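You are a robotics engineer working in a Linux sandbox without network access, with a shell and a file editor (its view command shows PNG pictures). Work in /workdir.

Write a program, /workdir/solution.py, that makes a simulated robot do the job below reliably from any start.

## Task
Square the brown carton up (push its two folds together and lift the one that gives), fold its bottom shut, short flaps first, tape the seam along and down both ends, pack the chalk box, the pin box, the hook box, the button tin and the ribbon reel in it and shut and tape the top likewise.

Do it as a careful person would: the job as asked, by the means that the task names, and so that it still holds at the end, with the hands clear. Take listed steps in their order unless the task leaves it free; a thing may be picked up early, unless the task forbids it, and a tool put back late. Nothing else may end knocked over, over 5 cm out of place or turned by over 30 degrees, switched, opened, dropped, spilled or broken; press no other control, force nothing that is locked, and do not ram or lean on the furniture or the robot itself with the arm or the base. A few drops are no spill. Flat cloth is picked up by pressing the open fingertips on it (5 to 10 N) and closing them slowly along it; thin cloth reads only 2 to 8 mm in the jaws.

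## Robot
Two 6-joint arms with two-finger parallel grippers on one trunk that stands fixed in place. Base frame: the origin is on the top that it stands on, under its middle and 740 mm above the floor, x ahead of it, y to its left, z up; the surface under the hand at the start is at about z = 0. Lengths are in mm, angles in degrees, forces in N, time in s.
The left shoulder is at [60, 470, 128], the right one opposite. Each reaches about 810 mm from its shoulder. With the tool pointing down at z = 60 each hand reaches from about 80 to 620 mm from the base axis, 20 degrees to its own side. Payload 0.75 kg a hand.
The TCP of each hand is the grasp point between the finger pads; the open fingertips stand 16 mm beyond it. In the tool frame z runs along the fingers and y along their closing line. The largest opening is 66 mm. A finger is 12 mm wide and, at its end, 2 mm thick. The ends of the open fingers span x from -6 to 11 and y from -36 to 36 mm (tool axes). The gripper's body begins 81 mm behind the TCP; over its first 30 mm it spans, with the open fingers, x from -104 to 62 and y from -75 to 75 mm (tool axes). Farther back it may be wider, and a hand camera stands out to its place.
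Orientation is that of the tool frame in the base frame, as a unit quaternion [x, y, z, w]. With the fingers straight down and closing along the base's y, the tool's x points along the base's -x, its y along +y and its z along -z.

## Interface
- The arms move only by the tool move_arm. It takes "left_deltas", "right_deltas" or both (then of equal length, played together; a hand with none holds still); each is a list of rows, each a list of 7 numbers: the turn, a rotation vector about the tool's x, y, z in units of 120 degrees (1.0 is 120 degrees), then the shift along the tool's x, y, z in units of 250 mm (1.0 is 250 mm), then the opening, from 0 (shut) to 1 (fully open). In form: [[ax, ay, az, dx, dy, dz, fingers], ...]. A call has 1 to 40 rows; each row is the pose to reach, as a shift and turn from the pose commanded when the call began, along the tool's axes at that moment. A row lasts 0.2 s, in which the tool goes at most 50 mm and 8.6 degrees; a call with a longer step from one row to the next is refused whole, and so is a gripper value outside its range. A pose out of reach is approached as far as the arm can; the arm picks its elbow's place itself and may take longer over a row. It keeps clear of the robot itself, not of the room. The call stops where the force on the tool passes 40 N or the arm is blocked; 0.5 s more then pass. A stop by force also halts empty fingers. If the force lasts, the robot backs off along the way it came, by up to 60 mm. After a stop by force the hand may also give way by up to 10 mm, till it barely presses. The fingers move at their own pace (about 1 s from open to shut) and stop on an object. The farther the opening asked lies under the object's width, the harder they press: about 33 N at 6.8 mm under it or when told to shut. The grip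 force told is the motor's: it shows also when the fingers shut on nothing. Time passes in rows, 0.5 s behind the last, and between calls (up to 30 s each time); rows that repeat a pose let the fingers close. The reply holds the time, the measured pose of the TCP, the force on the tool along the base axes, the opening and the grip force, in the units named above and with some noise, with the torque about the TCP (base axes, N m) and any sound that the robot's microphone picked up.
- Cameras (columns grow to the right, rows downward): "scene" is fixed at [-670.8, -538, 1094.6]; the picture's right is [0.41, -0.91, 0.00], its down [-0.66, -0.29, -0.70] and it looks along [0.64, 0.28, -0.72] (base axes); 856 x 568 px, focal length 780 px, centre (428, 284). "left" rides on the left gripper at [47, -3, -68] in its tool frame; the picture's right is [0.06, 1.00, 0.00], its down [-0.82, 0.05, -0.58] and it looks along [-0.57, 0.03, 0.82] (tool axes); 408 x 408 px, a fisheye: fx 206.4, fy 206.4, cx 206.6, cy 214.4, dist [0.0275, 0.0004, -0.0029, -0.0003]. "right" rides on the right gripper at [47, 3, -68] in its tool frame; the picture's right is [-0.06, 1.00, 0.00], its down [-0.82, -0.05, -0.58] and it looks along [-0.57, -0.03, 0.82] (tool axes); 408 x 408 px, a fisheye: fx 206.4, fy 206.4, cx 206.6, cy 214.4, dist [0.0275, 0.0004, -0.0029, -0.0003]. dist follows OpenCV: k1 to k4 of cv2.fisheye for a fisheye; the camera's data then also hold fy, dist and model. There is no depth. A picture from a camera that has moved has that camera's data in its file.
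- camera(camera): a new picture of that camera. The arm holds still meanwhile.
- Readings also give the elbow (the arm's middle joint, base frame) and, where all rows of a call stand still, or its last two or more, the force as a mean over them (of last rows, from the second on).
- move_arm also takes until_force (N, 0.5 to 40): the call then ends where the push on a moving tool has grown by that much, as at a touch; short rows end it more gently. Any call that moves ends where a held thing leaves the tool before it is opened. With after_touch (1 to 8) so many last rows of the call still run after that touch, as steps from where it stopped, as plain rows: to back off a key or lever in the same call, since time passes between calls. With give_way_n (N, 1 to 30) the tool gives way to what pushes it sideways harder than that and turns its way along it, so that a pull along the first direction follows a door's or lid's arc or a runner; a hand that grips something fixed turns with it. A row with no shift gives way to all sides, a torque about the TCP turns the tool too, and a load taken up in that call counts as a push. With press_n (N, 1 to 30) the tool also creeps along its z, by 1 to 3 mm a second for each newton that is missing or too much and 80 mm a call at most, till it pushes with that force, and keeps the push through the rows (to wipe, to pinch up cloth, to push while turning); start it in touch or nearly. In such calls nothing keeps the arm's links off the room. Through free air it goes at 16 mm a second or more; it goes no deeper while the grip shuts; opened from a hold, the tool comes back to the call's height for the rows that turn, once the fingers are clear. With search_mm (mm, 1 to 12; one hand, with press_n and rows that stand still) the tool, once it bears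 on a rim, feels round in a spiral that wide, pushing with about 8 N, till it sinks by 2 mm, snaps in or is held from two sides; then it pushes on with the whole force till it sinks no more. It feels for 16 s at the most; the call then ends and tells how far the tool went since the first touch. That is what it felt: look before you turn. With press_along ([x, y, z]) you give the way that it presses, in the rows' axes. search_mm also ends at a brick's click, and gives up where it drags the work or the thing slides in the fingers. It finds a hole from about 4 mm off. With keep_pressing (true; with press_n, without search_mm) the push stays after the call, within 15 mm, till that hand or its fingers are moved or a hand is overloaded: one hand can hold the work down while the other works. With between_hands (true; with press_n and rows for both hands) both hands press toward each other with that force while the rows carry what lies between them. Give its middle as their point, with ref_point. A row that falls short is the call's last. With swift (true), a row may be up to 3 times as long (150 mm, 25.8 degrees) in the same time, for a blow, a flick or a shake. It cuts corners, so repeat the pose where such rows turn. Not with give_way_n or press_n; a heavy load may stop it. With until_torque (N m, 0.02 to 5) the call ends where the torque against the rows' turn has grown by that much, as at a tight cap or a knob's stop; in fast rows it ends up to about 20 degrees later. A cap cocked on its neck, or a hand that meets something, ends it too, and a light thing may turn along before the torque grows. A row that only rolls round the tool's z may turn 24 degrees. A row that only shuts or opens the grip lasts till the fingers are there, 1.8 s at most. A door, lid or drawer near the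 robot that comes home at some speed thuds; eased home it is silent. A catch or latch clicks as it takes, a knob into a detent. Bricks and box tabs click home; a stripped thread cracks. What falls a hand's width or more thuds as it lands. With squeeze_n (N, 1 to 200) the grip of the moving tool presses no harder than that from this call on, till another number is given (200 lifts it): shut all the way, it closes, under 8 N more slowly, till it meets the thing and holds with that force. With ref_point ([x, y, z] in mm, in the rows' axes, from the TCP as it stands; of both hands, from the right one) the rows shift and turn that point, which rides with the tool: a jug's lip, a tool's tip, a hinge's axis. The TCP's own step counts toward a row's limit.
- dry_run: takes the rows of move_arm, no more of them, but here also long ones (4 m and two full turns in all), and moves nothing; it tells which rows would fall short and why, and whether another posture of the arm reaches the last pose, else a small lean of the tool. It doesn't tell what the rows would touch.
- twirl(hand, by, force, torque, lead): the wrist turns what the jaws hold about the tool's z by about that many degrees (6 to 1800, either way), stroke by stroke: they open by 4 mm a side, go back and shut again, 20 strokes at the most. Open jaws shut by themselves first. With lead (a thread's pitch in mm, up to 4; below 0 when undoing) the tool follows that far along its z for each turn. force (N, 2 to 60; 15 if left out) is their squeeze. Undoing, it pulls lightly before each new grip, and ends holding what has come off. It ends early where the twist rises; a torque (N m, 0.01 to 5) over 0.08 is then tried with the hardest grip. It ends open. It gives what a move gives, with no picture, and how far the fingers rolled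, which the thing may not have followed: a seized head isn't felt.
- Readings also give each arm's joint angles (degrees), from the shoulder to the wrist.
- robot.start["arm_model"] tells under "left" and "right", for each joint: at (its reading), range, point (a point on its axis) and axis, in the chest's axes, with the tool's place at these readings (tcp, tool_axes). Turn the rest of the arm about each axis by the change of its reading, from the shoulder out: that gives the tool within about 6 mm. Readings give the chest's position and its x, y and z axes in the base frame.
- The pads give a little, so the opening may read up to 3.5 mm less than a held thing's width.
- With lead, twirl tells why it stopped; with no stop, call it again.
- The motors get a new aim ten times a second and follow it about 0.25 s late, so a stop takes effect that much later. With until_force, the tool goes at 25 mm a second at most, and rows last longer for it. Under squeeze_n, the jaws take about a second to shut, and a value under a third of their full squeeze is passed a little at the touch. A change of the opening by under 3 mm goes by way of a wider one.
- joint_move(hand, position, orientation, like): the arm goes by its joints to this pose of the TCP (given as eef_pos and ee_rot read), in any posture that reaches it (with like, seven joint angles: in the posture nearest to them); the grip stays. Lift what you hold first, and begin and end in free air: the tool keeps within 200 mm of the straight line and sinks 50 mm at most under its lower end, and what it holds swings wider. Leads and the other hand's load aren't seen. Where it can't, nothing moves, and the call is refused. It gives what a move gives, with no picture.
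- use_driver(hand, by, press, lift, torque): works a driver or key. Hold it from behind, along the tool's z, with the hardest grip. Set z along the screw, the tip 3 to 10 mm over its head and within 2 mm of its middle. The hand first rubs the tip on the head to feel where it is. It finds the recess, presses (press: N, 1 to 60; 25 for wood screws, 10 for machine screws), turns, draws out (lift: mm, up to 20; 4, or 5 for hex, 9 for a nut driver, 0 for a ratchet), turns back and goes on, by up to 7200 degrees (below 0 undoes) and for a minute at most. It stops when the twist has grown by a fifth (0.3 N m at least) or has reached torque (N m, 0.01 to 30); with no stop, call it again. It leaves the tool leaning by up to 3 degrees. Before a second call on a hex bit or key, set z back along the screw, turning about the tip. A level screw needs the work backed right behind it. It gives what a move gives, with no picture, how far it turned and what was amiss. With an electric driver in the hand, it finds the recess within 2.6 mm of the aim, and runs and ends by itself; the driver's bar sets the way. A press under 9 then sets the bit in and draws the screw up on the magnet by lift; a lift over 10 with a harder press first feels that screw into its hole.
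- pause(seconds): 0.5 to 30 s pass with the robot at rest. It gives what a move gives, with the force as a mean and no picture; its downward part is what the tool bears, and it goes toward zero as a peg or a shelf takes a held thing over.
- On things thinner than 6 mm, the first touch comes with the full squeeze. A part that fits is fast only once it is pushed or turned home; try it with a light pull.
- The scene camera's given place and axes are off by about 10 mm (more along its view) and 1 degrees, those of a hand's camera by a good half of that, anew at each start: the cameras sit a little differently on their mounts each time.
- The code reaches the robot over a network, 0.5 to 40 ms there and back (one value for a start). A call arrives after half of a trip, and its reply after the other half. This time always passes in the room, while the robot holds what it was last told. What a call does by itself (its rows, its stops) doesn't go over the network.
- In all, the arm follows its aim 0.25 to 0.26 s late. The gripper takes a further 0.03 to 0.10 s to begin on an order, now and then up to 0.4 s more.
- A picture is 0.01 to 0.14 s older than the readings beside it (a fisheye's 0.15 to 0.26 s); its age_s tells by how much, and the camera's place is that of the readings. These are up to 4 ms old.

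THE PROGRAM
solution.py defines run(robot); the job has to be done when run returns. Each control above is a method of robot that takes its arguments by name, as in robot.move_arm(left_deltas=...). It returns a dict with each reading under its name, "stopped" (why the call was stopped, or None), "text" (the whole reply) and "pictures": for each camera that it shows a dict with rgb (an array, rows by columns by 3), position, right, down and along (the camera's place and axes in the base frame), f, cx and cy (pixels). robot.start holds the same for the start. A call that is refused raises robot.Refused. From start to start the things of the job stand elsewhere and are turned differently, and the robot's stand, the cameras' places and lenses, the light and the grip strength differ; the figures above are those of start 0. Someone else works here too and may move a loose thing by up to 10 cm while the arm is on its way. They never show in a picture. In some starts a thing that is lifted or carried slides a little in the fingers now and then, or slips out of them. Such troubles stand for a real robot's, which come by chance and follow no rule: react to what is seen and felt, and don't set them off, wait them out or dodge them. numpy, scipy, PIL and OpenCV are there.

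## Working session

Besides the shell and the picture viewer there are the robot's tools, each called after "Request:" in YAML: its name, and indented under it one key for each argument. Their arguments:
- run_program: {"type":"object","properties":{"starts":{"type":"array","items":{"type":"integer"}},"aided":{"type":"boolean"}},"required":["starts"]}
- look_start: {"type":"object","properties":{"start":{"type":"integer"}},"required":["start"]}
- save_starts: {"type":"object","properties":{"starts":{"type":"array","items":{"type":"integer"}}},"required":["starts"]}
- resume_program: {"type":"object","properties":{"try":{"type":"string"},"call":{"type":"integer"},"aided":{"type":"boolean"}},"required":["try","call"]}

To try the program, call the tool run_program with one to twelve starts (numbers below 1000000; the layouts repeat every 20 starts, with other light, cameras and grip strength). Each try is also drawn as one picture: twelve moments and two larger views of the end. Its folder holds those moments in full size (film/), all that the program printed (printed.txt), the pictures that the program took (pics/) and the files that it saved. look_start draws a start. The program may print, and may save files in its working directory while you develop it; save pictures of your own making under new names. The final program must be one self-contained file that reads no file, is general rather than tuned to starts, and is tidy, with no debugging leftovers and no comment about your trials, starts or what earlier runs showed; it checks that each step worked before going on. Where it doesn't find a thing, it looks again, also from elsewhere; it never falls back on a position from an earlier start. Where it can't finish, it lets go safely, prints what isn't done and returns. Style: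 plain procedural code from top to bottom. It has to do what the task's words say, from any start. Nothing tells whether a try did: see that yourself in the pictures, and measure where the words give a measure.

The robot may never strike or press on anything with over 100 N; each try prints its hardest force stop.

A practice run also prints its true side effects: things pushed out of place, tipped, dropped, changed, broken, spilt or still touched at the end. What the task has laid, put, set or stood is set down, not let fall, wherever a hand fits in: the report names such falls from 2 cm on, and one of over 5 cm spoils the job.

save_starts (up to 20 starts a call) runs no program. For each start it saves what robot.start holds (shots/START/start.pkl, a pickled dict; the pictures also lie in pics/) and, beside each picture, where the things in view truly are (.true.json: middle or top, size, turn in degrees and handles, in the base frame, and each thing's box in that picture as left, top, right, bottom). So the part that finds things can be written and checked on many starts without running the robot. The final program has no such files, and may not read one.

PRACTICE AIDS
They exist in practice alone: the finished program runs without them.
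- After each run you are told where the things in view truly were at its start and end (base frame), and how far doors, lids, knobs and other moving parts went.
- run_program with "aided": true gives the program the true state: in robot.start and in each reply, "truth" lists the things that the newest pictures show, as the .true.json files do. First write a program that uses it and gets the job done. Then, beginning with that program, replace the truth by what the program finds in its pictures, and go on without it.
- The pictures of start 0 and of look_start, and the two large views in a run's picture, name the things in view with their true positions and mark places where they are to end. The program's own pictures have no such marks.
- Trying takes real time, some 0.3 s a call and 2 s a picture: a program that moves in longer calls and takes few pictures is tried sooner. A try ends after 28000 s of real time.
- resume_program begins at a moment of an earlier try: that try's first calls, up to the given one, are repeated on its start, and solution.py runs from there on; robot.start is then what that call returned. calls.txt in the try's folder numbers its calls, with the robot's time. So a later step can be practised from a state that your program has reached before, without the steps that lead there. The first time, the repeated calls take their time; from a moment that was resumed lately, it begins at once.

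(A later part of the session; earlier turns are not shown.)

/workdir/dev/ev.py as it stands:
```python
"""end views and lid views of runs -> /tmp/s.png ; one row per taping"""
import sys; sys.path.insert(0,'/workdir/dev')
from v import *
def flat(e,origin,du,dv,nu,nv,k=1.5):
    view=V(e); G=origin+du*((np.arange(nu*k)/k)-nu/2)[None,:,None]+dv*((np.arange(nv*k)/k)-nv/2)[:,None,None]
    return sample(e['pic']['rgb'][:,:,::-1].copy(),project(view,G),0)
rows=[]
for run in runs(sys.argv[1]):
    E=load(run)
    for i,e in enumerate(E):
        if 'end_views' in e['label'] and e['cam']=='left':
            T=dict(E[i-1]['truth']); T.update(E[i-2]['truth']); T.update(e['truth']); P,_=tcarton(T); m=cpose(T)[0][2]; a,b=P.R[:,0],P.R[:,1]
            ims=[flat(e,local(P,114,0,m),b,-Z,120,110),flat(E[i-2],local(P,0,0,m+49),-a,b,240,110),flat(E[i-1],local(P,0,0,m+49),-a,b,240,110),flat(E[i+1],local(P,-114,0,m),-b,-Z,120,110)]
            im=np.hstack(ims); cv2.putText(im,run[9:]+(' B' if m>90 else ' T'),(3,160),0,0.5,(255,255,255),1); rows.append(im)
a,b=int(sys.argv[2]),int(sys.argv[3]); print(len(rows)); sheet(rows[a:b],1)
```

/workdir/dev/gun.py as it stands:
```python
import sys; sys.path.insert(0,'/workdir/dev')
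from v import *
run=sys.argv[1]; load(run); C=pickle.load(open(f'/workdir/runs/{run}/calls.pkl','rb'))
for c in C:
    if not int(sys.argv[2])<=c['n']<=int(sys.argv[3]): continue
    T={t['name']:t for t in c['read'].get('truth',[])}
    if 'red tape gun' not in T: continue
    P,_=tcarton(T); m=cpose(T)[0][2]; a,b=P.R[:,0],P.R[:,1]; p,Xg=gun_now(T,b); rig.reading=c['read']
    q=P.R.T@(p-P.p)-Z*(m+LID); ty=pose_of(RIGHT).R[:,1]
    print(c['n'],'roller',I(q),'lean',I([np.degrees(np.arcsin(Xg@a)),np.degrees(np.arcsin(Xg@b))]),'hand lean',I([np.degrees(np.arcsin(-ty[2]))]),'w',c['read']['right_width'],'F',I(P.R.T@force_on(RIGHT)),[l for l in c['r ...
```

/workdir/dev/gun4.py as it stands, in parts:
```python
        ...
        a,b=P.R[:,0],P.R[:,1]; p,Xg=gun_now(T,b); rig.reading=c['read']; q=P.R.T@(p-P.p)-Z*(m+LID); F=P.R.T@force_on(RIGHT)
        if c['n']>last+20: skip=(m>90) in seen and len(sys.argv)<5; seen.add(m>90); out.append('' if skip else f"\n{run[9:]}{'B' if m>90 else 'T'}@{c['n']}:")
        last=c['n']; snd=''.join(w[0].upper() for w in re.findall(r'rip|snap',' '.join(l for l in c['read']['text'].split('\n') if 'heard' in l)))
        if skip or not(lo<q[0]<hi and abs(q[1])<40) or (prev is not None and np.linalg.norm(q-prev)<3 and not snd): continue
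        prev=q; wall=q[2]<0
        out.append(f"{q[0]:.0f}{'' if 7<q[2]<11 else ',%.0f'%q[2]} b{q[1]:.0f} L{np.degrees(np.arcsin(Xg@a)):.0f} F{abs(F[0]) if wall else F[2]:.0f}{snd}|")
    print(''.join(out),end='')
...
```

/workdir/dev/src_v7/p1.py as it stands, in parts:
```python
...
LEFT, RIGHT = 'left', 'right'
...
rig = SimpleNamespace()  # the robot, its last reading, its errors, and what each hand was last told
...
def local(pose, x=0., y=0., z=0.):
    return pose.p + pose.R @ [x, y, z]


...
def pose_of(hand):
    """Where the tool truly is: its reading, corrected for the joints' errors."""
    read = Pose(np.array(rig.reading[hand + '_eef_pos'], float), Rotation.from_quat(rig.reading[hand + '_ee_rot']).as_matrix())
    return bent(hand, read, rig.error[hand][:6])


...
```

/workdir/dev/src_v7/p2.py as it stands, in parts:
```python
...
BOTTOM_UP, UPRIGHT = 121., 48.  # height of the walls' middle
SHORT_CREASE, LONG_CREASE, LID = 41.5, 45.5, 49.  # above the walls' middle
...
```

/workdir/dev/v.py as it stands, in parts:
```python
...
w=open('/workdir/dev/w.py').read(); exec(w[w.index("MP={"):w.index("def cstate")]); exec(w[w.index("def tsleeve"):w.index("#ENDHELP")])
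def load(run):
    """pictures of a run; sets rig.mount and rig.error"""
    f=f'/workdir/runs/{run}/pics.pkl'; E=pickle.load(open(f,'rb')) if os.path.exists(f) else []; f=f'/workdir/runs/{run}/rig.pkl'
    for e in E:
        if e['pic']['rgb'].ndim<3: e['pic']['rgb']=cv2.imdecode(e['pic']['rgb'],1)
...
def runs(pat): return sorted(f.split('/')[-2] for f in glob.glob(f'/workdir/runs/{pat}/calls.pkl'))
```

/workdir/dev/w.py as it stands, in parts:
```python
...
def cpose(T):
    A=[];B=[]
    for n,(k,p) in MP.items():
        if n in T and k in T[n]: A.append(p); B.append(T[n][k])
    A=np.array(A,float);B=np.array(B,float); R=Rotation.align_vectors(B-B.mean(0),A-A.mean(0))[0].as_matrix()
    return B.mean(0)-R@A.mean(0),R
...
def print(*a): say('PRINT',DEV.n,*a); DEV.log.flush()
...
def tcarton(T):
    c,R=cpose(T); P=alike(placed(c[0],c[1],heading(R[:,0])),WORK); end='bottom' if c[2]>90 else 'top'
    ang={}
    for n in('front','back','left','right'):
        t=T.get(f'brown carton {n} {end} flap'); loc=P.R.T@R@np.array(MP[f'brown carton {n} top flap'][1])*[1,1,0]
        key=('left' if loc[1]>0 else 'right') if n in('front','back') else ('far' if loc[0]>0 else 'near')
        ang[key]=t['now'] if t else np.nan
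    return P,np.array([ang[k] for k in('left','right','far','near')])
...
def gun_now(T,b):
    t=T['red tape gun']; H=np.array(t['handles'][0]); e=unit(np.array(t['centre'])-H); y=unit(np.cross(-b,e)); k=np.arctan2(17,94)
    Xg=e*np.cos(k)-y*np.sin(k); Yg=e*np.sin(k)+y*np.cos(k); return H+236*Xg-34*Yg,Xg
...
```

```bash
cd /workdir && export OMP_NUM_THREADS=1; sed -n '/^def tape_seam/,/^def shut_and/p' dev/src_v6/p3.py | sed -n 22,46p; python3 dev/gun.py 067_start108 282 320 | cut -c1-150; echo; python3 dev/gun.py 067_start107 255 275| cut -c1-150
```

```text
        raise Trouble('the tape gun does not do its work')

    press_down(LEFT, 16)
    move(right=[at(150, 40, 28), at(156, -5, 22), at(148, -28, 16)], hold=2)
    held = see_grip(held)
    trim[2] = np.clip(-48 - roller()[2], -10, 15)
    roll(*UP_FAR_END)
    roll_till(lambda: roller()[0] < 108 and roller()[2] > 5, (96, 37, 28), (0, 5, 0))
    trim[2] = 0
    roll(*FAR_HALF)
    steady_from_side(box, middle)
    held = see_grip(held)
    roll(*NEAR_HALF)
    held = see_grip(held)
    trim[2] = np.clip(-22 - roller()[2], -15, 15) * 0.8
    roll(*ONTO_NEAR_END)
    low = roll_till(lambda: roller()[2] < -46, (-88, 0, 58), (0, -8, 0))
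    rig.heard.clear()
    roll_till(lambda: 'snap' in rig.heard, low + (0, 3, -4), (0, 0, -4))
    nudge(RIGHT, -a * 55 - b * 15, mm=10)
    nudge(RIGHT, Z * 90 - b * 70, mm=15)
    lifted = shifted(rig.aim[LEFT], Z * 50)
    move(left=[lifted, shifted(lifted, Z * 50 + X * 80 + Y * 40)])
    swing(right=gun_at(box, middle, held, *BESIDE_CARTON))

282 roller   5.0 -241.0 136.5 lean  28.2  -0.5 hand lean  27.7 w 21.9 F   1.5  -0.2  -1.4 []
283 roller   3.6 -241.0 136.1 lean  27.8  -0.5 hand lean  27.6 w 21.9 F   1.0   0.3  -1.7 []
284 roller   3.6 -241.0 136.1 lean  27.8  -0.5 hand lean  27.6 w 21.9 F   2.2  -0.8  -1.7 []
285 roller   3.6 -241.0 136.1 lean  27.8  -0.5 hand lean  27.6 w 21.9 F   0.6  -0.7  -2.2 []
286 roller   3.6 -241.0 136.1 lean  27.8  -0.5 hand lean  27.6 w 21.9 F   1.6  -0.1  -1.7 []
287 roller   3.8 -240.7 136.1 lean  27.8  -0.5 hand lean  27.6 w 21.9 F   2.1  -0.8  -2.3 []
288 roller 147.7  -9.2 -48.6 lean  13.8  -1.1 hand lean  14.3 w 21.9 F  -4.2  -2.1  -6.9 []
290 roller 136.8  -5.5 -47.5 lean  10.3  -1.5 hand lean  10.5 w 21.9 F  -3.6  -1.9  -6.8 []
291 roller 125.6  -5.0 -44.7 lean   7.8  -0.9 hand lean   7.2 w 21.9 F  -1.3  -3.5  -6.3 []
292 roller 126.6  -3.2 -48.7 lean   9.0  -1.2 hand lean   6.8 w 21.8 F  10.3   2.7  -1.6 ['heard: rip']
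293 roller 125.8  -1.8 -41.4 lean  10.9  -1.7 hand lean   8.2 w 21.9 F   8.6   2.1  -2.9 ['heard: rip']
294 roller 126.0   1.4 -25.3 lean  14.3  -1.3 hand lean  11.7 w 21.9 F   9.4   3.9  -1.6 []
295 roller 127.8   3.8  -9.6 lean  23.2  -1.4 hand lean  20.2 w 21.9 F   8.8   3.4  -2.1 ['heard: rip']
296 roller 119.7   7.6   3.8 lean  28.9  -1.5 hand lean  26.8 w 21.9 F   5.8   3.6  -1.6 []
297 roller 116.0   4.2   8.0 lean  28.4  -1.9 hand lean  26.6 w 21.9 F   1.7  -0.1  -4.7 []
298 roller  91.9   8.1  12.3 lean  21.2  -0.4 hand lean  20.8 w 21.6 F  -2.5  -2.4  -5.4 []
299 roller  92.4   8.0   9.4 lean  17.5   0.4 hand lean  16.6 w 21.6 F  -1.1  -2.0   2.1 ['heard: rip']
300 roller  93.6   9.1   9.1 lean  15.2   1.6 hand lean  14.1 w 21.6 F  -0.4  -1.6  10.6 []
301 roller  74.0   4.8   9.1 lean  15.2   1.6 hand lean  14.3 w 21.6 F   4.0   1.5  18.7 ['heard: rip']
302 roller  51.0   2.6   8.4 lean  18.8   1.4 hand lean  15.0 w 22.4 F   4.9   1.9  16.8 ['heard: rip']
303 roller  49.0   2.9   8.2 lean  18.5   0.3 hand lean  14.5 w 22.3 F   3.6   0.9  17.3 []
304 roller  49.0   2.9   8.2 lean  18.5   0.3 hand lean  14.5 w 22.3 F   2.1   1.2  17.9 []
305 roller  49.0   2.9   8.2 lean  18.5   0.3 hand lean  14.5 w 22.3 F   2.8   1.0  18.8 []
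307 roller   3.7   7.7   8.6 lean  29.5   1.7 hand lean  21.4 w 23.6 F   4.4   1.0  13.0 ['heard: rip']
308 roller -41.5   8.5   9.1 lean  45.1   1.4 hand lean  37.3 w 23.5 F   2.9   0.6   7.5 ['heard: rip, rip, rip']
309 roller -72.4   3.4   9.4 lean  56.9  -0.1 hand lean  49.2 w 23.5 F   1.5   0.5   4.3 ['heard: rip']
310 roller -91.1   1.7   9.0 lean  62.0  -0.5 hand lean  54.7 w 23.5 F   1.3   1.0   2.6 ['heard: rip']
311 roller -105.3  -0.1   8.9 lean  63.2  -0.5 hand lean  55.7 w 23.5 F   2.0  -1.9  -1.0 ['heard: rip']
312 roller -150.4  -6.1 -25.6 lean  50.1  -2.3 hand lean  52.6 w 22.2 F   1.8  -2.0  -5.7 []
313 roller -152.5  -0.5 -44.1 lean  48.8  -1.6 hand lean  51.7 w 22.2 F   0.3   0.7  -2.3 []
315 roller -124.7  13.0 -23.3 lean  55.4   0.7 hand lean  57.9 w 22.2 F  -2.0   2.7  -3.4 []
316 roller -124.9  15.9 -22.9 lean  52.8   2.1 hand lean  56.1 w 22.0 F  -5.8   2.3  -4.2 ['heard: rip']
317 roller -124.2  12.0 -22.2 lean  49.5   1.8 hand lean  55.1 w 22.3 F  -6.6   2.8  -3.3 []
318 roller -125.2   9.0 -26.6 lean  46.0   1.6 hand lean  54.4 w 23.6 F  -7.3   3.1  -3.8 []
319 roller -125.4   6.1 -35.4 lean  45.6   1.9 hand lean  54.6 w 23.2 F  -8.1   4.3  -2.2 []
320 roller -124.9   4.9 -41.4 lean  45.6   1.9 hand lean  54.6 w 23.6 F  -7.9   1.4  -3.5 []

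255 roller  82.8  10.2   8.6 lean  21.4   1.9 hand lean  15.3 w 22.4 F   4.0   2.9  19.8 ['heard: rip']
256 roller  63.3   4.4   8.4 lean  24.9   1.6 hand lean  16.6 w 23.6 F   3.7   0.2  18.6 ['heard: rip']
257 roller  63.0   9.2   8.8 lean  25.2   1.1 hand lean  16.1 w 23.8 F   3.4   1.6  17.9 []
258 roller  63.0   9.2   8.8 lean  25.2   1.1 hand lean  16.1 w 23.8 F   2.8   1.1  18.5 []
259 roller  64.6   9.6   8.7 lean  25.7  -0.9 hand lean  15.8 w 24.2 F   2.2  -0.3  17.3 []
261 roller  25.5   6.8  10.1 lean  39.1  -3.0 hand lean  26.8 w 25.1 F   3.4   1.7   9.9 ['heard: rip, rip']
262 roller -29.6   9.0   8.7 lean  52.6  -3.8 hand lean  40.8 w 25.2 F   1.5   1.7   4.2 ['heard: rip, rip']
263 roller -67.0   3.6  10.4 lean  62.7  -4.8 hand lean  51.8 w 24.8 F   1.0  -0.7   1.3 ['heard: rip']
264 roller -88.3   2.2  10.2 lean  66.5  -5.2 hand lean  58.1 w 23.9 F   0.8  -0.0  -0.2 []
265 roller -104.1   0.8   9.3 lean  67.0  -5.2 hand lean  59.4 w 23.5 F   1.5  -2.0  -2.1 []
266 roller -139.3  -5.6 -15.3 lean  57.7  -7.4 hand lean  57.4 w 21.6 F   1.7  -2.0  -6.0 ['heard: rip']
267 roller -139.4  -1.1 -34.7 lean  57.2  -6.7 hand lean  57.1 w 21.6 F   0.3  -0.4  -2.4 []
269 roller -125.1  23.7 -31.9 lean  57.6  -1.4 hand lean  57.0 w 21.6 F  -1.8   2.9  -4.4 []
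270 roller -124.3  26.8 -32.5 lean  54.9   0.3 hand lean  55.1 w 21.6 F  -4.5   1.6  -4.1 []
271 roller -123.6  24.4 -32.7 lean  51.4   0.9 hand lean  53.4 w 22.2 F  -5.5   3.4  -2.9 []
272 roller -125.5  23.1 -37.8 lean  48.2   0.6 hand lean  52.9 w 22.5 F  -7.5   1.9  -5.1 []
273 roller -126.0  19.7 -44.1 lean  47.6   0.6 hand lean  53.4 w 23.0 F  -6.3   3.1  -2.8 []
274 roller -125.7  17.9 -52.9 lean  47.3   0.8 hand lean  53.5 w 23.1 F  -6.8   3.1  -3.5 []
275 roller -125.2  14.4 -58.2 lean  47.3   0.2 hand lean  53.7 w 22.8 F  -6.2   1.4  -3.6 []
```

```bash
cd /workdir && export OMP_NUM_THREADS=1; cat > dev/gun5.py <<'EOF'
"""per taping on the near wall: estimated z / true z, true lean"""
import sys,re; sys.path.insert(0,'/workdir/dev')
from v import *
for run in runs(sys.argv[1]):
    load(run); C=pickle.load(open(f'/workdir/runs/{run}/calls.pkl','rb')); log=open(f'/workdir/runs/{run}/log.txt').read()
    grips=[(int(m[0]),np.array([float(x) for x in m[2].split(',')])) for m in re.findall(r'>> +(\d+) grip m(\S+) val \S+ roller (\S+)',log) if float(m[1])>0.42]
    last=0; out=''; seen=set(); skip=False
    for c in C:
        T={t['name']:t for t in c['read'].get('truth',[])}
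        if 'tape_seam' not in c['label'] or 'red tape gun' not in T or 'take_gun' in c['label']: continue
        try: P,_=tcarton(T); m=cpose(T)[0][2]
        except Exception: continue
        if c['n']>last+20: skip=(m>90) in seen; seen.add(m>90); out+='' if skip else f"\n{run[9:]}{'B' if m>90 else 'T'}:"
        last=c['n']
        a,b=P.R[:,0],P.R[:,1]; p,Xg=gun_now(T,b); rig.reading=c['read']; q=P.R.T@(p-P.p)-Z*(m+LID)
        L=np.degrees(np.arcsin(Xg@a))
        if skip or not(-131<q[0]<-118 and q[2]<-15 and L>36): continue
        g=[g for g in grips if g[0]<=c['n']][-1]; r=local(pose_of(RIGHT),*g[1])[2]-(BOTTOM_UP if m>90 else UPRIGHT)-LID
        snd=''.join(w[0].upper() for w in re.findall(r'rip|snap',' '.join(l for l in c['read']['text'].split('\n') if 'heard' in l)))
        out+=f" {r:.0f}/{q[2]:.0f}L{L:.0f}{snd}"
    print(out,end='')
print()
EOF
python3 dev/gun5.py '069_*'; grep -h 'grip m' runs/069*/log.txt | awk '{print $4}' | sort | uniq -c | awk '{printf "%s:%s ",$2,$1}'
```

```text
120B: -25/-27L57 -25/-27L57 -27/-30L56 -28/-31L55R -27/-35L51 -21/-34L47 -28/-45L46R -34/-49L47 -37/-53L47 -45/-60L47 -54/-69L47 -57/-72L42 -53/-67L38
121B: -26/-29L58 -27/-29L58 -26/-28L58 -28/-32L55 -23/-31L52R -20/-32L49 -19/-33L49 -27/-42L48 -32/-47L48R -36/-51L48 -43/-58L48 -50/-65L49 -59/-73L43 -54/-67L39
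122B: -26/-29L57 -26/-30L57 -25/-28L57 -26/-32L56 -19/-32L52 -18/-31L51 -18/-32L51 -26/-40L50 -31/-46L50 -36/-50L50 -43/-57L50 -51/-64L50 -59/-72L44 -55/-67L41
123B: -24/-25L56 -24/-26L55 -25/-27L55 -28/-31L53 -23/-31L50R -20/-31L47 -27/-40L47 -31/-44L47R -36/-49L47 -44/-57L46 -52/-65L47 -57/-69L42 -53/-63L37
123T: -23/-21L57 -22/-22L57 -20/-21L56 -23/-26L54 -16/-23L51R -15/-23L50 -17/-27L48 -19/-32L47 -24/-37L47 -32/-45L47R -39/-53L47SR -47/-61L47R -56/-67L42S -54/-66L41 -52/-64L37
126B: -20/-20L57 -19/-24L54 -16/-27L50R -16/-32L47 -21/-36L47 -28/-44L47R -33/-49L47 -37/-55L46 -44/-61L46 -53/-69L46 -55/-71L42
126T: -26/-23L58 -27/-26L57 -27/-25L57 -30/-34L53R -25/-34L49 -19/-34L46 -24/-40L46 -27/-44L46R -36/-52L45SR -44/-60L46R -52/-69L45 -56/-72L41 -54/-68L37
127B: -25/-26L57 -26/-27L57 -26/-27L56 -29/-33L54R -28/-37L50 -24/-36L47 -27/-43L47R -35/-51L47 -42/-57L47 -44/-61L46 -54/-70L46 -55/-71L42
129B: -26/-24L57 -26/-24L57 -26/-24L57 -28/-27L55 -25/-29L51R -21/-29L49 -27/-38L47 -32/-43L47R -37/-48L47 -44/-55L47 -53/-64L47 -60/-71L42 -55/-65L38
129T: -25/-21L58 -25/-21L57 -25/-20L57 -30/-27L55R -24/-27L50 -20/-29L48 -27/-36L48 -29/-40L47 -36/-46L47R -45/-54L48SR -51/-62L47R -60/-68L42S -57/-66L41 -55/-64L37
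132B: -26/-26L58 -26/-28L57 -26/-28L56 -26/-28L56R -20/-29L51 -19/-29L51 -19/-28L51 -27/-38L50 -31/-40L51 -38/-47L51R -45/-53L51 -53/-63L50 -60/-69L45 -59/-66L41S
132T: -23/-22L58 -23/-22L57 -23/-23L57 -26/-28L55 -19/-25L51R -18/-25L51 -18/-28L49 -21/-34L49 -27/-40L48 -34/-47L48R -43/-55L48SR -51/-64L48R -58/-71L42 -54/-64L38S
133B: -25/-24L57 -26/-25L56 -27/-28L56 -29/-29L55 -25/-29L52R -20/-30L48 -20/-30L48 -27/-39L47 -30/-44L47 -35/-49L47R -43/-57L47 -52/-65L47 -58/-70L42 -56/-66L38
133T: -23/-21L57 -25/-21L57 -25/-22L57 -27/-29L54R -22/-28L50 -18/-29L47 -23/-38L46 -26/-41L46 -33/-49L46R -42/-57L46SR -50/-65L46R -55/-69L41S
135B: -25/-26L57 -25/-26L57 -25/-24L58 -24/-28L55 -20/-32L51SR -19/-33L49 -19/-33L49 -27/-40L49 -34/-47L49R -38/-52L49 -44/-57L49 -51/-64L49 -59/-70L44 -55/-66L40S
135T: -26/-27L57 -24/-24L57 -25/-27L57 -24/-32L54 -17/-30L50R -17/-31L50 -17/-32L49 -25/-39L49 -29/-43L49R -35/-49L49 -42/-56L48SR -50/-65L48R -58/-71L43 -53/-65L39S
139B: -26/-25L56 -26/-25L56 -29/-29L53R -26/-30L51 -22/-31L48 -28/-40L47 -32/-43L47R -38/-48L47 -45/-57L47 -52/-64L47 -60/-69L42S -54/-63L37
139T: -24/-23L56 -24/-23L56 -25/-22L56 -28/-28L54R -21/-27L50 -20/-31L47 -23/-36L47 -28/-40L47 -36/-48L47R -44/-55L47SR -52/-65L46R -58/-69L41S -55/-67L41 -53/-63L37
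m0.17:1 m0.22:2 m0.29:1 m0.31:1 m0.32:1 m0.34:2 m0.37:1 m0.38:1 m0.40:1 m0.44:1 m0.47:1 m0.48:1 m0.49:1 m0.52:1 m0.55:1 m0.56:1 m0.57:1 m0.58:2 m0.59:3 m0.61:4 m0.62:4 m0.63:8 m0.64:2 m0.65:4 m0.66:6 m0.67:5 m0.68:6 m0.69:5 m0.70:11 m0.71:8 m0.72:17 m0.73:9 m0.74:12 m0.75:10 m0.76:10 m0.77:7 m0.78:6 m0.79:2 m0.80:12 m0.81:6 m0.82:7 m0.83:2 m0.84:7 m0.85:3 m0.86:1 
```

```bash
cd /workdir && export OMP_NUM_THREADS=1; cat > dev/gun6.py <<'EOF'
"""per taping: where the sounds were heard (true roller a or z)"""
import sys,re; sys.path.insert(0,'/workdir/dev')
from v import *
for run in runs(sys.argv[1]):
    load(run); C=pickle.load(open(f'/workdir/runs/{run}/calls.pkl','rb')); last=0; out=''
    for c in C:
        T={t['name']:t for t in c['read'].get('truth',[])}
        snd=''.join(w[0].upper() for w in re.findall(r'rip|snap',' '.join(l for l in c['read']['text'].split('\n') if 'heard' in l)))
        if 'tape_seam' not in c['label']:
            if snd: out+=f" [{c['label']} {snd}]"
            continue
        try: P,_=tcarton(T); m=cpose(T)[0][2]; a,b=P.R[:,0],P.R[:,1]; p,Xg=gun_now(T,b)
        except Exception: out+=f' ?{snd}'*bool(snd); continue
        q=P.R.T@(p-P.p)-Z*(m+LID)
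        if c['n']>last+20: out+=f"\n{run[9:]}{'B' if m>90 else 'T'}@{c['n']}:"
        last=c['n']
        if snd: out+=' '+(f"{q[0]:.0f}" if q[2]>2 else f"{'f' if q[0]>0 else 'n'}{-q[2]:.0f}")+snd.replace('R','',1 if snd=='R' else 0)+(f"(b{q[1]:.0f})" if abs(q[1])>9 else '')
    print(out,end='')
print()
EOF
python3 dev/gun6.py '069_*'
```

```text
120B@290: f48 f32 f16 118 82 66 42 11 -18 -69 n11RS(b-20) n31 n45 [withdraw S]
120B@419: f50 f41 f7 87 70 33 1 -25 -64 n12RS(b-24) n27 n44 [withdraw S]
120B@544: f58 f32 f16 90 61 34 3 -24 -62 -113(b-13) n12S(b-16) n30 n46 [withdraw S]
121B@324: f50 f32 f14 122 88 70 44 23 -6 -37 -70 -82 -101 n31(b11) n47 [withdraw S]
121B@455: f53 f28 f12 95 77(b-11) 61 42 11 -21 -54 -59 -76 -129(b-13) n34 n46 [withdraw S]
121B@583: f56 f31 f15(b10) 92 88 65 37 7 -21 -61 n13RS(b-21) n34 n44 [withdraw S]
122B@284: f37(b12) f22(b12) 14S(b23)
122B@405: f33 f18 95 86 70 50 21 -5 -24 -49 -60 -126 n36 n46 [withdraw S]
122B@534: f33 f19 94 85 69 50 19 -7 -25 -42 -101(b-14) -126 n37(b10) n47 [withdraw S]
123B@263: f56 f32 f15 91 63 44 11 -19 -45 -62 -105(b-10) n31(b10) n44 [withdraw S]
123B@385: f56 f32 f16 92 88 60 39 11 -19 -38 -56 -103(b-15) -126 n30 n49 n69S
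123T@747: f49 f25(b9) f10 89 64 39 9 -20 -39 -60 -102(b-16) -130(b-12) n23 n45 n53SR n61 n67S
126B@315: f53 f28 90 89 65 44 13 -15 -26 -42 -59 -91 n27 n44 [withdraw S]
126B@448: f47 f29 93 90 71 45 18 -12 -29 -44 -63 -105 n34 n43 [withdraw S]
126B@577: f46(b-11) f30 f13 85 52(b-13) -32S(b-13) n31 n48 n72S
126T@976: f52RSR f43SR f27 f11 87(b9) 77 38 12 -18 -63 -111(b-11) n12S(b-21) n34 n44 n52SR n60 [withdraw S]
126T@1103: f53RSR f42SR f12 87 64 40 12 -19 -37 -55 -100RR n24 n51RSR n58 n71S(b-11)
127B@244: f35 f19 94 84 69 50 22 -8 -60 n11RS(b-22) n33(b12) n43 [withdraw S]
127B@369: f55 f33 f17 92 84 67 46 15 -12 -66 n7(b-17) n5S(b-16) n31 n45 [withdraw S]
127B@493: f50(b-9) f35 f18(b11) 117 84(b9) 59 35 5 -24 -69 n11RS(b-22) n28 n46 [withdraw S]
129B@281: f57 f33 f15 93(b10) 82 64 39 7 -22 -67 n12RS(b-22) n29 n43 [withdraw S]
129B@405: f45 f28 f12 85 57 36 4 -28 -70 -117(b-16) n12S(b-17) n25 n44 n65S
129T@782: f47 f38 f8 85 71 52 26 -1 -28 -70 n11(b-22) n12S(b-23) n27 n46 n54SR n62 n68S(b-10)
132B@256: f54 f31 f16 88 91 91 58 33 3 -27 -60 -98 n12S(b-14) n28 n47 n66S
132T@634: f49 f39 f7(b10) 81 70 31 -0 -30 -106(b-10) n13S(b-18) n25 n47(b-9) n55SR(b-9) n64 n64S
133B@275: f46 f27 f10 84 67 52 31 1 -27 n10(b-11) n2S(b-12) n29 n49 [withdraw S]
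133B@400: f55 f30 f15 90 73(b-11) 33 5 -27 -61 -102(b-10) n11S(b-18) n32 n43 [withdraw S]
133B@528: f46(b-13) f30 f13 84 70(b-12) 51(b-9) 28 -6 -35 -64 -107(b-11) n13S(b-16) n29 n45 n66S
133T@917: f46 f40 f8 84 69(b-9) 53 33 6 -26 -106(b-10) n11S(b-20) n29 n49 n57SR(b-10) n65 n69S(b-13)
135B@260: f47(b-10) f31 87 56 31 1 -29 -65 -76 n32SR n47 n66S
135T@651: f46 f42 f11 80 74 55 30 -2 -32 -63 -76 -91 n30(b10) n43 n56SR n65 n65S
139B@259: f50 f30 f13 90 61 40 13 -17 n9(b-15) n-2S(b-17) n29 n43 n69S
139T@630: f51RSR f45SR f27 f11 89 65(b-9) 39 10 -21 -104 n12S(b-16) n28 n48 n55SR n65 n69S(b-9)
```

```bash
cd /workdir && export OMP_NUM_THREADS=1; python3 dev/gun3.py '069_*'; awk '$1>=262 && $1<=300 || ($1==">>" && $2+0>=262 && $2+0<=300)' runs/069_start122/log.txt | cut -c1-170 | head -60
```

```text
120B    6   1 =   7 |    1   3 =   4 |   -3   4 =   1 |   -3   3 =   1
120B    4   1 =   5 |    0   3 =   3 |   -6   6 =   0 |   -3   2 =  -1
120B    6   1 =   7 |   -1   3 =   3 |   -4   5 =   1 |   -3   3 =   0
121B    8   0 =   8 |    2   3 =   5 |   -3   5 =   2 |    5   5 =   9
121B    6  -1 =   5 |   -2   1 =  -1 |   -4   3 =  -1 |    4   2 =   6
121B    9   1 =  10 |    3   2 =   5 |   -1   2 =   1 |    1   1 =   2
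122B   10   1 =  11 |   21   1 =  22 |   19  -1 =  19 |    5   3 =   8
122B    6   1 =   6 |    3   3 =   6 |    3   4 =   7 |    3   3 =   6
122B    6   0 =   7 |    2   3 =   6 |   -0   6 =   6 |    2   5 =   7
123B    1   5 =   6 |   -5   8 =   3 |   -9  11 =   1 |   -1  11 =  10
123B    1   6 =   8 |   -6   9 =   3 |   -9  10 =   1 |   -1   8 =   7
123T    2   7 =   9 |   -4   6 =   3 |   -6   5 =  -1 |   -1   5 =   4
126B    2   4 =   6 |    0   4 =   5 |    1   4 =   4 |   -2   2 =  -0
126B    1   4 =   5 |   -2   6 =   4 |   -2   8 =   6 |   -1   7 =   6
126B   -0   5 =   4 |   -8   5 =  -2 |  -17   5 = -12 |   -3   4 =   1
126T    2   7 =   9 |   -1   6 =   6 |   -4   6 =   3 |   -5   6 =   1
126T   -0   8 =   8 |   -1   6 =   5 |   -2   5 =   4 |   -5   5 =   0
127B    9  -3 =   6 |    3   1 =   4 |   -3   5 =   3 |    1   6 =   6
127B   11  -3 =   7 |    6   1 =   6 |   -0   4 =   4 |    2   4 =   7
127B   11  -2 =   9 |    5   1 =   6 |   -1   4 =   3 |    1   5 =   6
129B    2   9 =  12 |   -3   9 =   6 |   -5   7 =   2 |   -7   4 =  -3
129B   -1   8 =   7 |   -5   9 =   5 |   -8   9 =   1 |   -6   4 =  -2
129T    0   7 =   7 |   -4   7 =   2 |  -10   7 =  -3 |   -6   6 =   1
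132B    2   5 =   7 |   -1   5 =   4 |   -4   5 =   1 |   -0   1 =   0
132T    2   5 =   8 |    2   4 =   7 |   -5   2 =  -2 |   -3   1 =  -2
133B    3   6 =   9 |   -3   8 =   4 |   -6   9 =   3 |   -2   8 =   7
133B    1   5 =   6 |   -5   6 =   1 |  -11   7 =  -3 |   -6   6 =  -0
133B   -1   5 =   4 |   -8   7 =  -1 |  -11   8 =  -3 |   -5   6 =   1
133T    2   6 =   8 |   -4   6 =   2 |   -8   5 =  -4 |   -5   4 =  -1
135B    8  -3 =   5 |    2  -0 =   2 |   -2   2 =   0 |    2  -2 =   0
135T    7  -1 =   5 |    3  -0 =   3 |   -1   3 =   2 |    3   4 =   7
139B    6  -0 =   6 |    1   2 =   3 |   -3   4 =   1 |   -2   5 =   3
139T    5   1 =   6 |   -0   1 =   1 |   -6   3 =  -3 |   -2   4 =   2
mean [[4.2, 2.9], [-0.2, 4.3], [-3.9, 5.2], [-1.2, 4.3]]
sd [[3.5, 3.6], [5.1, 2.7], [5.7, 2.4], [3.3, 2.4]] total sd [1.8 3.9 4.6 3.6]
262 drag t429 r 214,-636,89 e 2,-2,-5 F 1,0,1 w50 | in 200,-20,161 yaw -166.0 bB=85 fB=86 lB=92 rB=91  
263 drag t432 r 214,-636,70 e 1,-1,-20 F 1,0,4 w50 | in 200,-20,161 yaw -166.0 bB=84 fB=85 lB=92 rB=91 STOP stopped in row 11 (right hand): the force on the tool change 
264 drag t432 r 214,-636,70 e 0,0,0 F 2,-2,8 w50 | in 200,-20,161 yaw -166.0 bB=83 fB=85 lB=92 rB=91  
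265 drag t433 r 214,-636,70 e 1,-1,3 F 0,0,13 w50 | in 200,-20,161 yaw -166.0 bB=83 fB=84 lB=92 rB=91  
266 drag t434 r 214,-646,70 e 1,-11,5 F -2,7,20 w49 | in 200,-20,161 yaw -166.0 bB=83 fB=84 lB=92 rB=91  
267 drag t435 r 213,-650,70 e 1,2,6 F -1,7,15 w49 | in 200,-20,161 yaw -166.0 bB=83 fB=84 lB=92 rB=91  
268 drag t435 r 213,-652,70 e 2,4,4 F -1,6,16 w49 | in 200,-20,161 yaw -166.0 bB=82 fB=84 lB=92 rB=91  
269 drag t437 r 211,-650,135 e 0,8,68 F 0,0,-2 w50 | in 200,-20,161 yaw -166.0 bB=82 fB=84 lB=92 rB=91  
270 see_gun t439 r 179,-675,265 e -34,-22,125 F 1,1,-3 w66 | in 200,-20,161 yaw -166.0 bB=82 fB=83 lB=92 rB=91  
271 take_gun/see_gun cam right in 200,-20,161 yaw -166.0 bB=82 fB=83 lB=92 rB=91
272 take_gun t443 r 128,-673,160 e -51,3,-110 F -2,-2,0 w66 | in 200,-20,161 yaw -166.0 bB=81 fB=83 lB=92 rB=91  
273 take_gun t445 r 128,-673,71 e -1,0,-88 F -1,-1,1 w58 | in 200,-20,161 yaw -166.0 bB=81 fB=82 lB=92 rB=91  
274 take_gun t446 r 129,-673,69 e 1,0,-2 F 0,-1,1 w58 | in 200,-20,161 yaw -166.0 bB=81 fB=82 lB=92 rB=91  
275 take_gun t447 r 128,-675,29 e 0,-2,-40 F -1,-1,2 w58 | in 200,-20,161 yaw -166.0 bB=81 fB=82 lB=92 rB=91  
276 take_gun t448 r 129,-673,28 e 1,2,-1 F 1,0,1 w58 | in 200,-20,161 yaw -166.0 bB=81 fB=82 lB=92 rB=91  
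277 take_gun t450 r 130,-672,28 e 1,1,-1 F 0,-1,0 w22 | in 200,-20,161 yaw -166.0 bB=80 fB=82 lB=92 rB=91  
278 take_gun t452 r 127,-670,170 e -1,3,141 F 0,0,-6 w22 | in 200,-20,161 yaw -166.0 bB=80 fB=82 lB=92 rB=91  
279 take_gun/see_grip cam right in 200,-20,161 yaw -166.0 bB=80 fB=82 lB=92 rB=91
>>   279 grip m0.77 val 2,1 roller 138,35,119 err 5,-2,0 roller err 5,-1,0
280 take_gun t454 r 126,-669,290 e -2,4,111 F 0,0,-5 w22 | in 200,-20,161 yaw -166.0 bB=80 fB=82 lB=92 rB=91  
281 take_gun t463 r 254,-290,459 e 126,383,160 F 2,0,-1 w22 | in 200,-20,161 yaw -166.0 bB=80 fB=81 lB=92 rB=91  
282 take_gun t464 r 208,-256,488 e -43,33,23 F 2,0,-2 w22 | in 200,-20,161 yaw -166.0 bB=80 fB=81 lB=92 rB=91  
283 take_gun/see_grip cam right in 200,-20,161 yaw -166.0 bB=80 fB=81 lB=92 rB=91
>>   283 grip m0.76 val 3,2 roller 136,33,119 err 3,-2,3 roller err 3,-1,3
284 tape_seam t465 l 126,-38,192 e 0,-1,1 F -1,-3,8 w50 | in 200,-21,161 yaw -166.0 bB=82 fB=84 lB=92 rB=91  
285 tape_seam t466 l 126,-38,187 e 0,-1,2 F -1,-2,9 w49 | in 200,-21,161 yaw -166.0 bB=88 fB=90 lB=92 rB=91  
286 tape_seam t466 l 126,-37,187 e 0,-1,7 F -1,-3,12 w49 | in 200,-21,161 yaw -166.0 bB=88 fB=90 lB=92 rB=91  
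287 tape_seam t467 l 126,-37,187 e 0,-2,12 F -2,-3,14 w49 | in 200,-21,161 yaw -166.0 bB=87 fB=90 lB=92 rB=91  
288 tape_seam t468 l 126,-37,187 e 0,-2,15 F -2,-1,15 w50 | in 200,-21,161 yaw -166.0 bB=87 fB=90 lB=92 rB=91  
289 tape_seam t469 l 126,-37,187 e 0,-2,18 F -2,-2,17 w50 | in 200,-21,161 yaw -166.0 bB=87 fB=90 lB=92 rB=91  
290 tape_seam t472 r 334,12,309 e 131,269,-186 F -2,-3,-6 w22 | in 200,-21,161 yaw -166.0 bB=87 fB=90 lB=92 rB=91  
291 tape_seam/see_grip cam right in 200,-21,161 yaw -166.0 bB=87 fB=90 lB=92 rB=91
>>   291 grip m0.48 val 0,-1 roller 137,35,113 err 0,1,8 roller err 0,-5,8
292 tape_seam t474 r 336,11,306 e 2,-3,-19 F 0,1,-3 w22 | c 202,-20,121 yaw 15 v 0,0,-100 bB=87 fB=90 lB=92 lW=92 rB=91  
293 tape_seam t475 r 334,7,302 e -2,-3,-14 F 0,-3,-6 w22 | c 202,-20,121 yaw 15 v 0,0,-100 bB=87 fB=90 lB=92 lW=92 rB=91  
294 tape_seam t476 r 334,14,303 e 9,3,-14 F 0,-4,-6 w22 | c 202,-20,121 yaw 15 v 0,0,-100 bB=87 fB=90 lB=92 lW=92 rB=91  
295 tape_seam t477 r 328,14,297 e 5,-4,-21 F 8,6,-3 w22 | c 202,-20,121 yaw 15 v 0,0,-100 bB=87 fB=90 lB=92 lW=92 rB=91  
296 tape_seam t479 r 321,14,303 e 14,-2,-19 F 6,3,-4 w22 | c 202,-20,121 yaw 15 v 0,0,-100 bB=87 fB=90 lB=92 lW=92 rB=91  
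297 tape_seam t480 r 307,18,321 e 7,1,-13 F 8,5,-2 w22 | in 200,-21,161 yaw -166.0 bB=87 fB=90 lB=92 rB=91  heard: rip
298 tape_seam t482 r 282,10,332 e -8,-6,-14 F 7,6,-2 w22 | in 200,-21,161 yaw -166.0 bB=87 fB=90 lB=92 rB=91  heard: rip
299 tape_seam t484 r 261,6,339 e -6,-2,-17 F 5,5,-2 w22 | in 200,-21,161 yaw -166.0 bB=87 fB=90 lB=92 rB=91  
300 tape_seam t485 r 259,1,347 e 9,0,-16 F 3,1,-5 w22 | in 200,-21,161 yaw -166.0 bB=87 fB=90 lB=92 rB=91  
>> 284-346 tape_seam t551 c 206,-16,122 yaw 16 v 0,0,-100 bB=42 fB=54 lB=92 lW=92 rB=91
```

```bash
cd /workdir && export OMP_NUM_THREADS=1; python3 dev/gun.py 069_start122 290 326 | cut -c1-120; grep 'grip m' runs/069_start122/log.txt | head -8;  grep -h 'grip m0.[123]\|grip m0.4[0-2]' runs/069*/log.txt
```

```text
290 roller 145.7 -12.6 -49.0 lean  14.5  -2.7 hand lean  14.2 w 21.5 F  -3.1  -2.2  -6.3 []
292 roller 139.5  -6.0 -53.2 lean  12.1  -0.2 hand lean  11.5 w 21.5 F   0.3   0.6  -3.0 []
293 roller 125.7  -5.8 -57.7 lean   8.9   0.6 hand lean   7.9 w 21.5 F  -0.4  -2.9  -5.7 []
294 roller 125.9   0.4 -56.7 lean   8.4   0.7 hand lean   7.3 w 21.5 F  -1.1  -3.5  -6.3 []
295 roller 126.5   2.9 -63.5 lean  10.4   0.8 hand lean   7.1 w 21.8 F   9.7   3.5  -2.7 []
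296 roller 126.4   3.1 -57.1 lean  12.2   0.4 hand lean   8.3 w 22.1 F   6.5   1.2  -3.9 []
297 roller 126.6  12.0 -37.3 lean  16.3   1.1 hand lean  12.2 w 22.1 F   8.7   3.3  -2.2 ['heard: rip']
298 roller 125.8  11.7 -22.3 lean  24.3   1.1 hand lean  20.3 w 22.1 F   8.0   3.8  -2.2 ['heard: rip']
299 roller 126.1  12.4  -9.8 lean  31.2   1.0 hand lean  27.5 w 21.8 F   5.9   3.3  -2.5 []
300 roller 123.1   9.0  -1.8 lean  31.2   1.0 hand lean  27.8 w 21.8 F   3.4   0.3  -5.0 []
301 roller 121.9   8.3   2.2 lean  31.2   1.0 hand lean  27.6 w 21.8 F   2.8   0.3  -5.4 []
302 roller  91.8  20.2  10.2 lean  22.5   4.0 hand lean  21.6 w 21.7 F  -1.5  -1.3  -3.3 []
303 roller  91.5  19.5   9.7 lean  22.0   4.2 hand lean  21.2 w 21.7 F   2.7   3.5   0.8 []
304 roller  90.0  19.6   9.9 lean  21.7   5.5 hand lean  21.5 w 21.7 F   2.2   4.3   2.2 []
305 roller  92.9  18.4  10.6 lean  18.8   8.0 hand lean  17.5 w 21.7 F  -0.2   1.0   5.7 []
306 roller  93.4  17.9  10.5 lean  16.2   9.2 hand lean  14.8 w 21.7 F  -1.5  -2.7  13.3 []
307 roller  90.8  16.8   9.7 lean  21.5   9.3 hand lean  15.1 w 22.8 F   3.8   0.9  20.1 []
308 roller  67.2  20.0   9.6 lean  23.9   9.9 hand lean  17.2 w 23.3 F   3.8   2.0  19.6 []
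309 roller  62.0  21.5  10.6 lean  23.9   9.9 hand lean  16.6 w 23.4 F   3.5   1.8  19.7 []
310 roller  60.0  22.3  10.2 lean  23.4  10.1 hand lean  16.6 w 23.4 F   2.7   1.5  19.9 []
311 roller  60.0  22.3  10.2 lean  23.4  10.1 hand lean  16.6 w 23.4 F   3.1   2.5  19.7 []
312 roller  60.0  22.3  10.2 lean  23.4  10.1 hand lean  16.6 w 23.4 F   2.9   1.8  18.8 []
313 roller  60.0  22.3  10.2 lean  23.4  10.1 hand lean  16.6 w 23.4 F   2.9   1.9  19.1 []
314 roller  60.0  22.3  10.2 lean  23.4  10.1 hand lean  16.6 w 23.4 F   2.8   1.3  18.2 []
315 roller  60.2  22.5  10.2 lean  23.3  10.1 hand lean  16.6 w 23.4 F   2.0   1.6  19.7 []
316 roller  40.2  20.5   9.8 lean  23.3   9.6 hand lean  16.0 w 23.5 F   2.5   0.1  18.3 []
317 roller  13.8  23.0  10.6 lean  24.3  10.6 hand lean  15.9 w 23.7 F   4.2   0.1  19.7 ['heard: snap']
318 roller -13.7  23.6  10.4 lean  25.3  10.1 hand lean  15.9 w 24.4 F   3.5   1.7  17.3 []
320 roller -97.1  -6.6   6.4 lean   3.0   5.0 hand lean   2.1 w 21.9 F   1.4  -1.9  17.2 []
321 roller -128.1  -3.1 -13.7 lean  -2.0   2.7 hand lean  -1.6 w 21.9 F  -0.5   0.3   3.7 []
322 roller -143.5   0.7  -1.8 lean   7.6   0.8 hand lean   8.2 w 21.9 F   0.9   1.7  -5.4 []
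324 roller -128.6  -3.2  14.6 lean  56.9  -1.9 hand lean  57.3 w 21.7 F   1.0   1.3  -3.1 []
325 roller -141.7  -1.8  -7.4 lean  56.9  -1.9 hand lean  57.3 w 21.7 F  -0.4  -0.5  -3.7 []
326 roller -139.2  -3.4 -22.8 lean  57.4  -2.4 hand lean  57.3 w 21.7 F  -0.8   0.0  -2.6 []
>>   279 grip m0.77 val 2,1 roller 138,35,119 err 5,-2,0 roller err 5,-1,0
>>   283 grip m0.76 val 3,2 roller 136,33,119 err 3,-2,3 roller err 3,-1,3
>>   291 grip m0.48 val 0,-1 roller 137,35,113 err 0,1,8 roller err 0,-5,8
>>   319 grip m0.44 val 7,-2 roller 128,5,133 err 2,0,3 roller err 2,-4,3
>>   323 grip m0.66 val 11,3 roller 117,35,136 err 4,-3,4 roller err 5,-3,4
>>   327 grip m0.74 val 11,4 roller 117,36,134 err 2,-4,4 roller err 0,-3,3
>>   400 grip m0.76 val 2,2 roller 139,35,120 err 6,-3,0 roller err 5,-4,0
>>   404 grip m0.78 val 3,3 roller 138,34,120 err 3,-3,3 roller err 2,-2,2
>>   335 grip m0.22 val -1,-4 roller 144,49,118 err 6,11,-10 roller err -6,19,-16
>>   436 grip m0.38 val 1,-3 roller 141,-2,122 err 3,1,3 roller err 3,0,2
>>   565 grip m0.37 val -1,-3 roller 145,-2,116 err 3,1,3 roller err 1,1,3
>>   292 grip m0.22 val 2,-3 roller 147,11,131 err -1,12,-11 roller err -9,23,-12
>>   417 grip m0.17 val 3,-1 roller 148,12,133 err 0,10,-13 roller err -8,18,-13
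>>   778 grip m0.34 val -2,0 roller 150,8,114 err 1,5,1 roller err 1,1,2
>>   352 grip m0.29 val 4,-3 roller 136,6,130 err -4,8,-2 roller err -8,14,-1
>>   479 grip m0.34 val 5,1 roller 134,3,127 err -4,4,1 roller err -6,9,2
>>   617 grip m0.40 val -2,0 roller 144,36,110 err -5,1,0 roller err -4,-5,0
>>   1132 grip m0.32 val 5,0 roller 137,6,132 err -4,7,-2 roller err -7,16,-2
>>   286 grip m0.31 val -3,-4 roller 149,49,113 err 2,10,-6 roller err -11,23,-11
```

```bash
cd /workdir && export OMP_NUM_THREADS=1; python3 dev/ev.py '069_start1[23][259]' 0 8
```

```text
8
```

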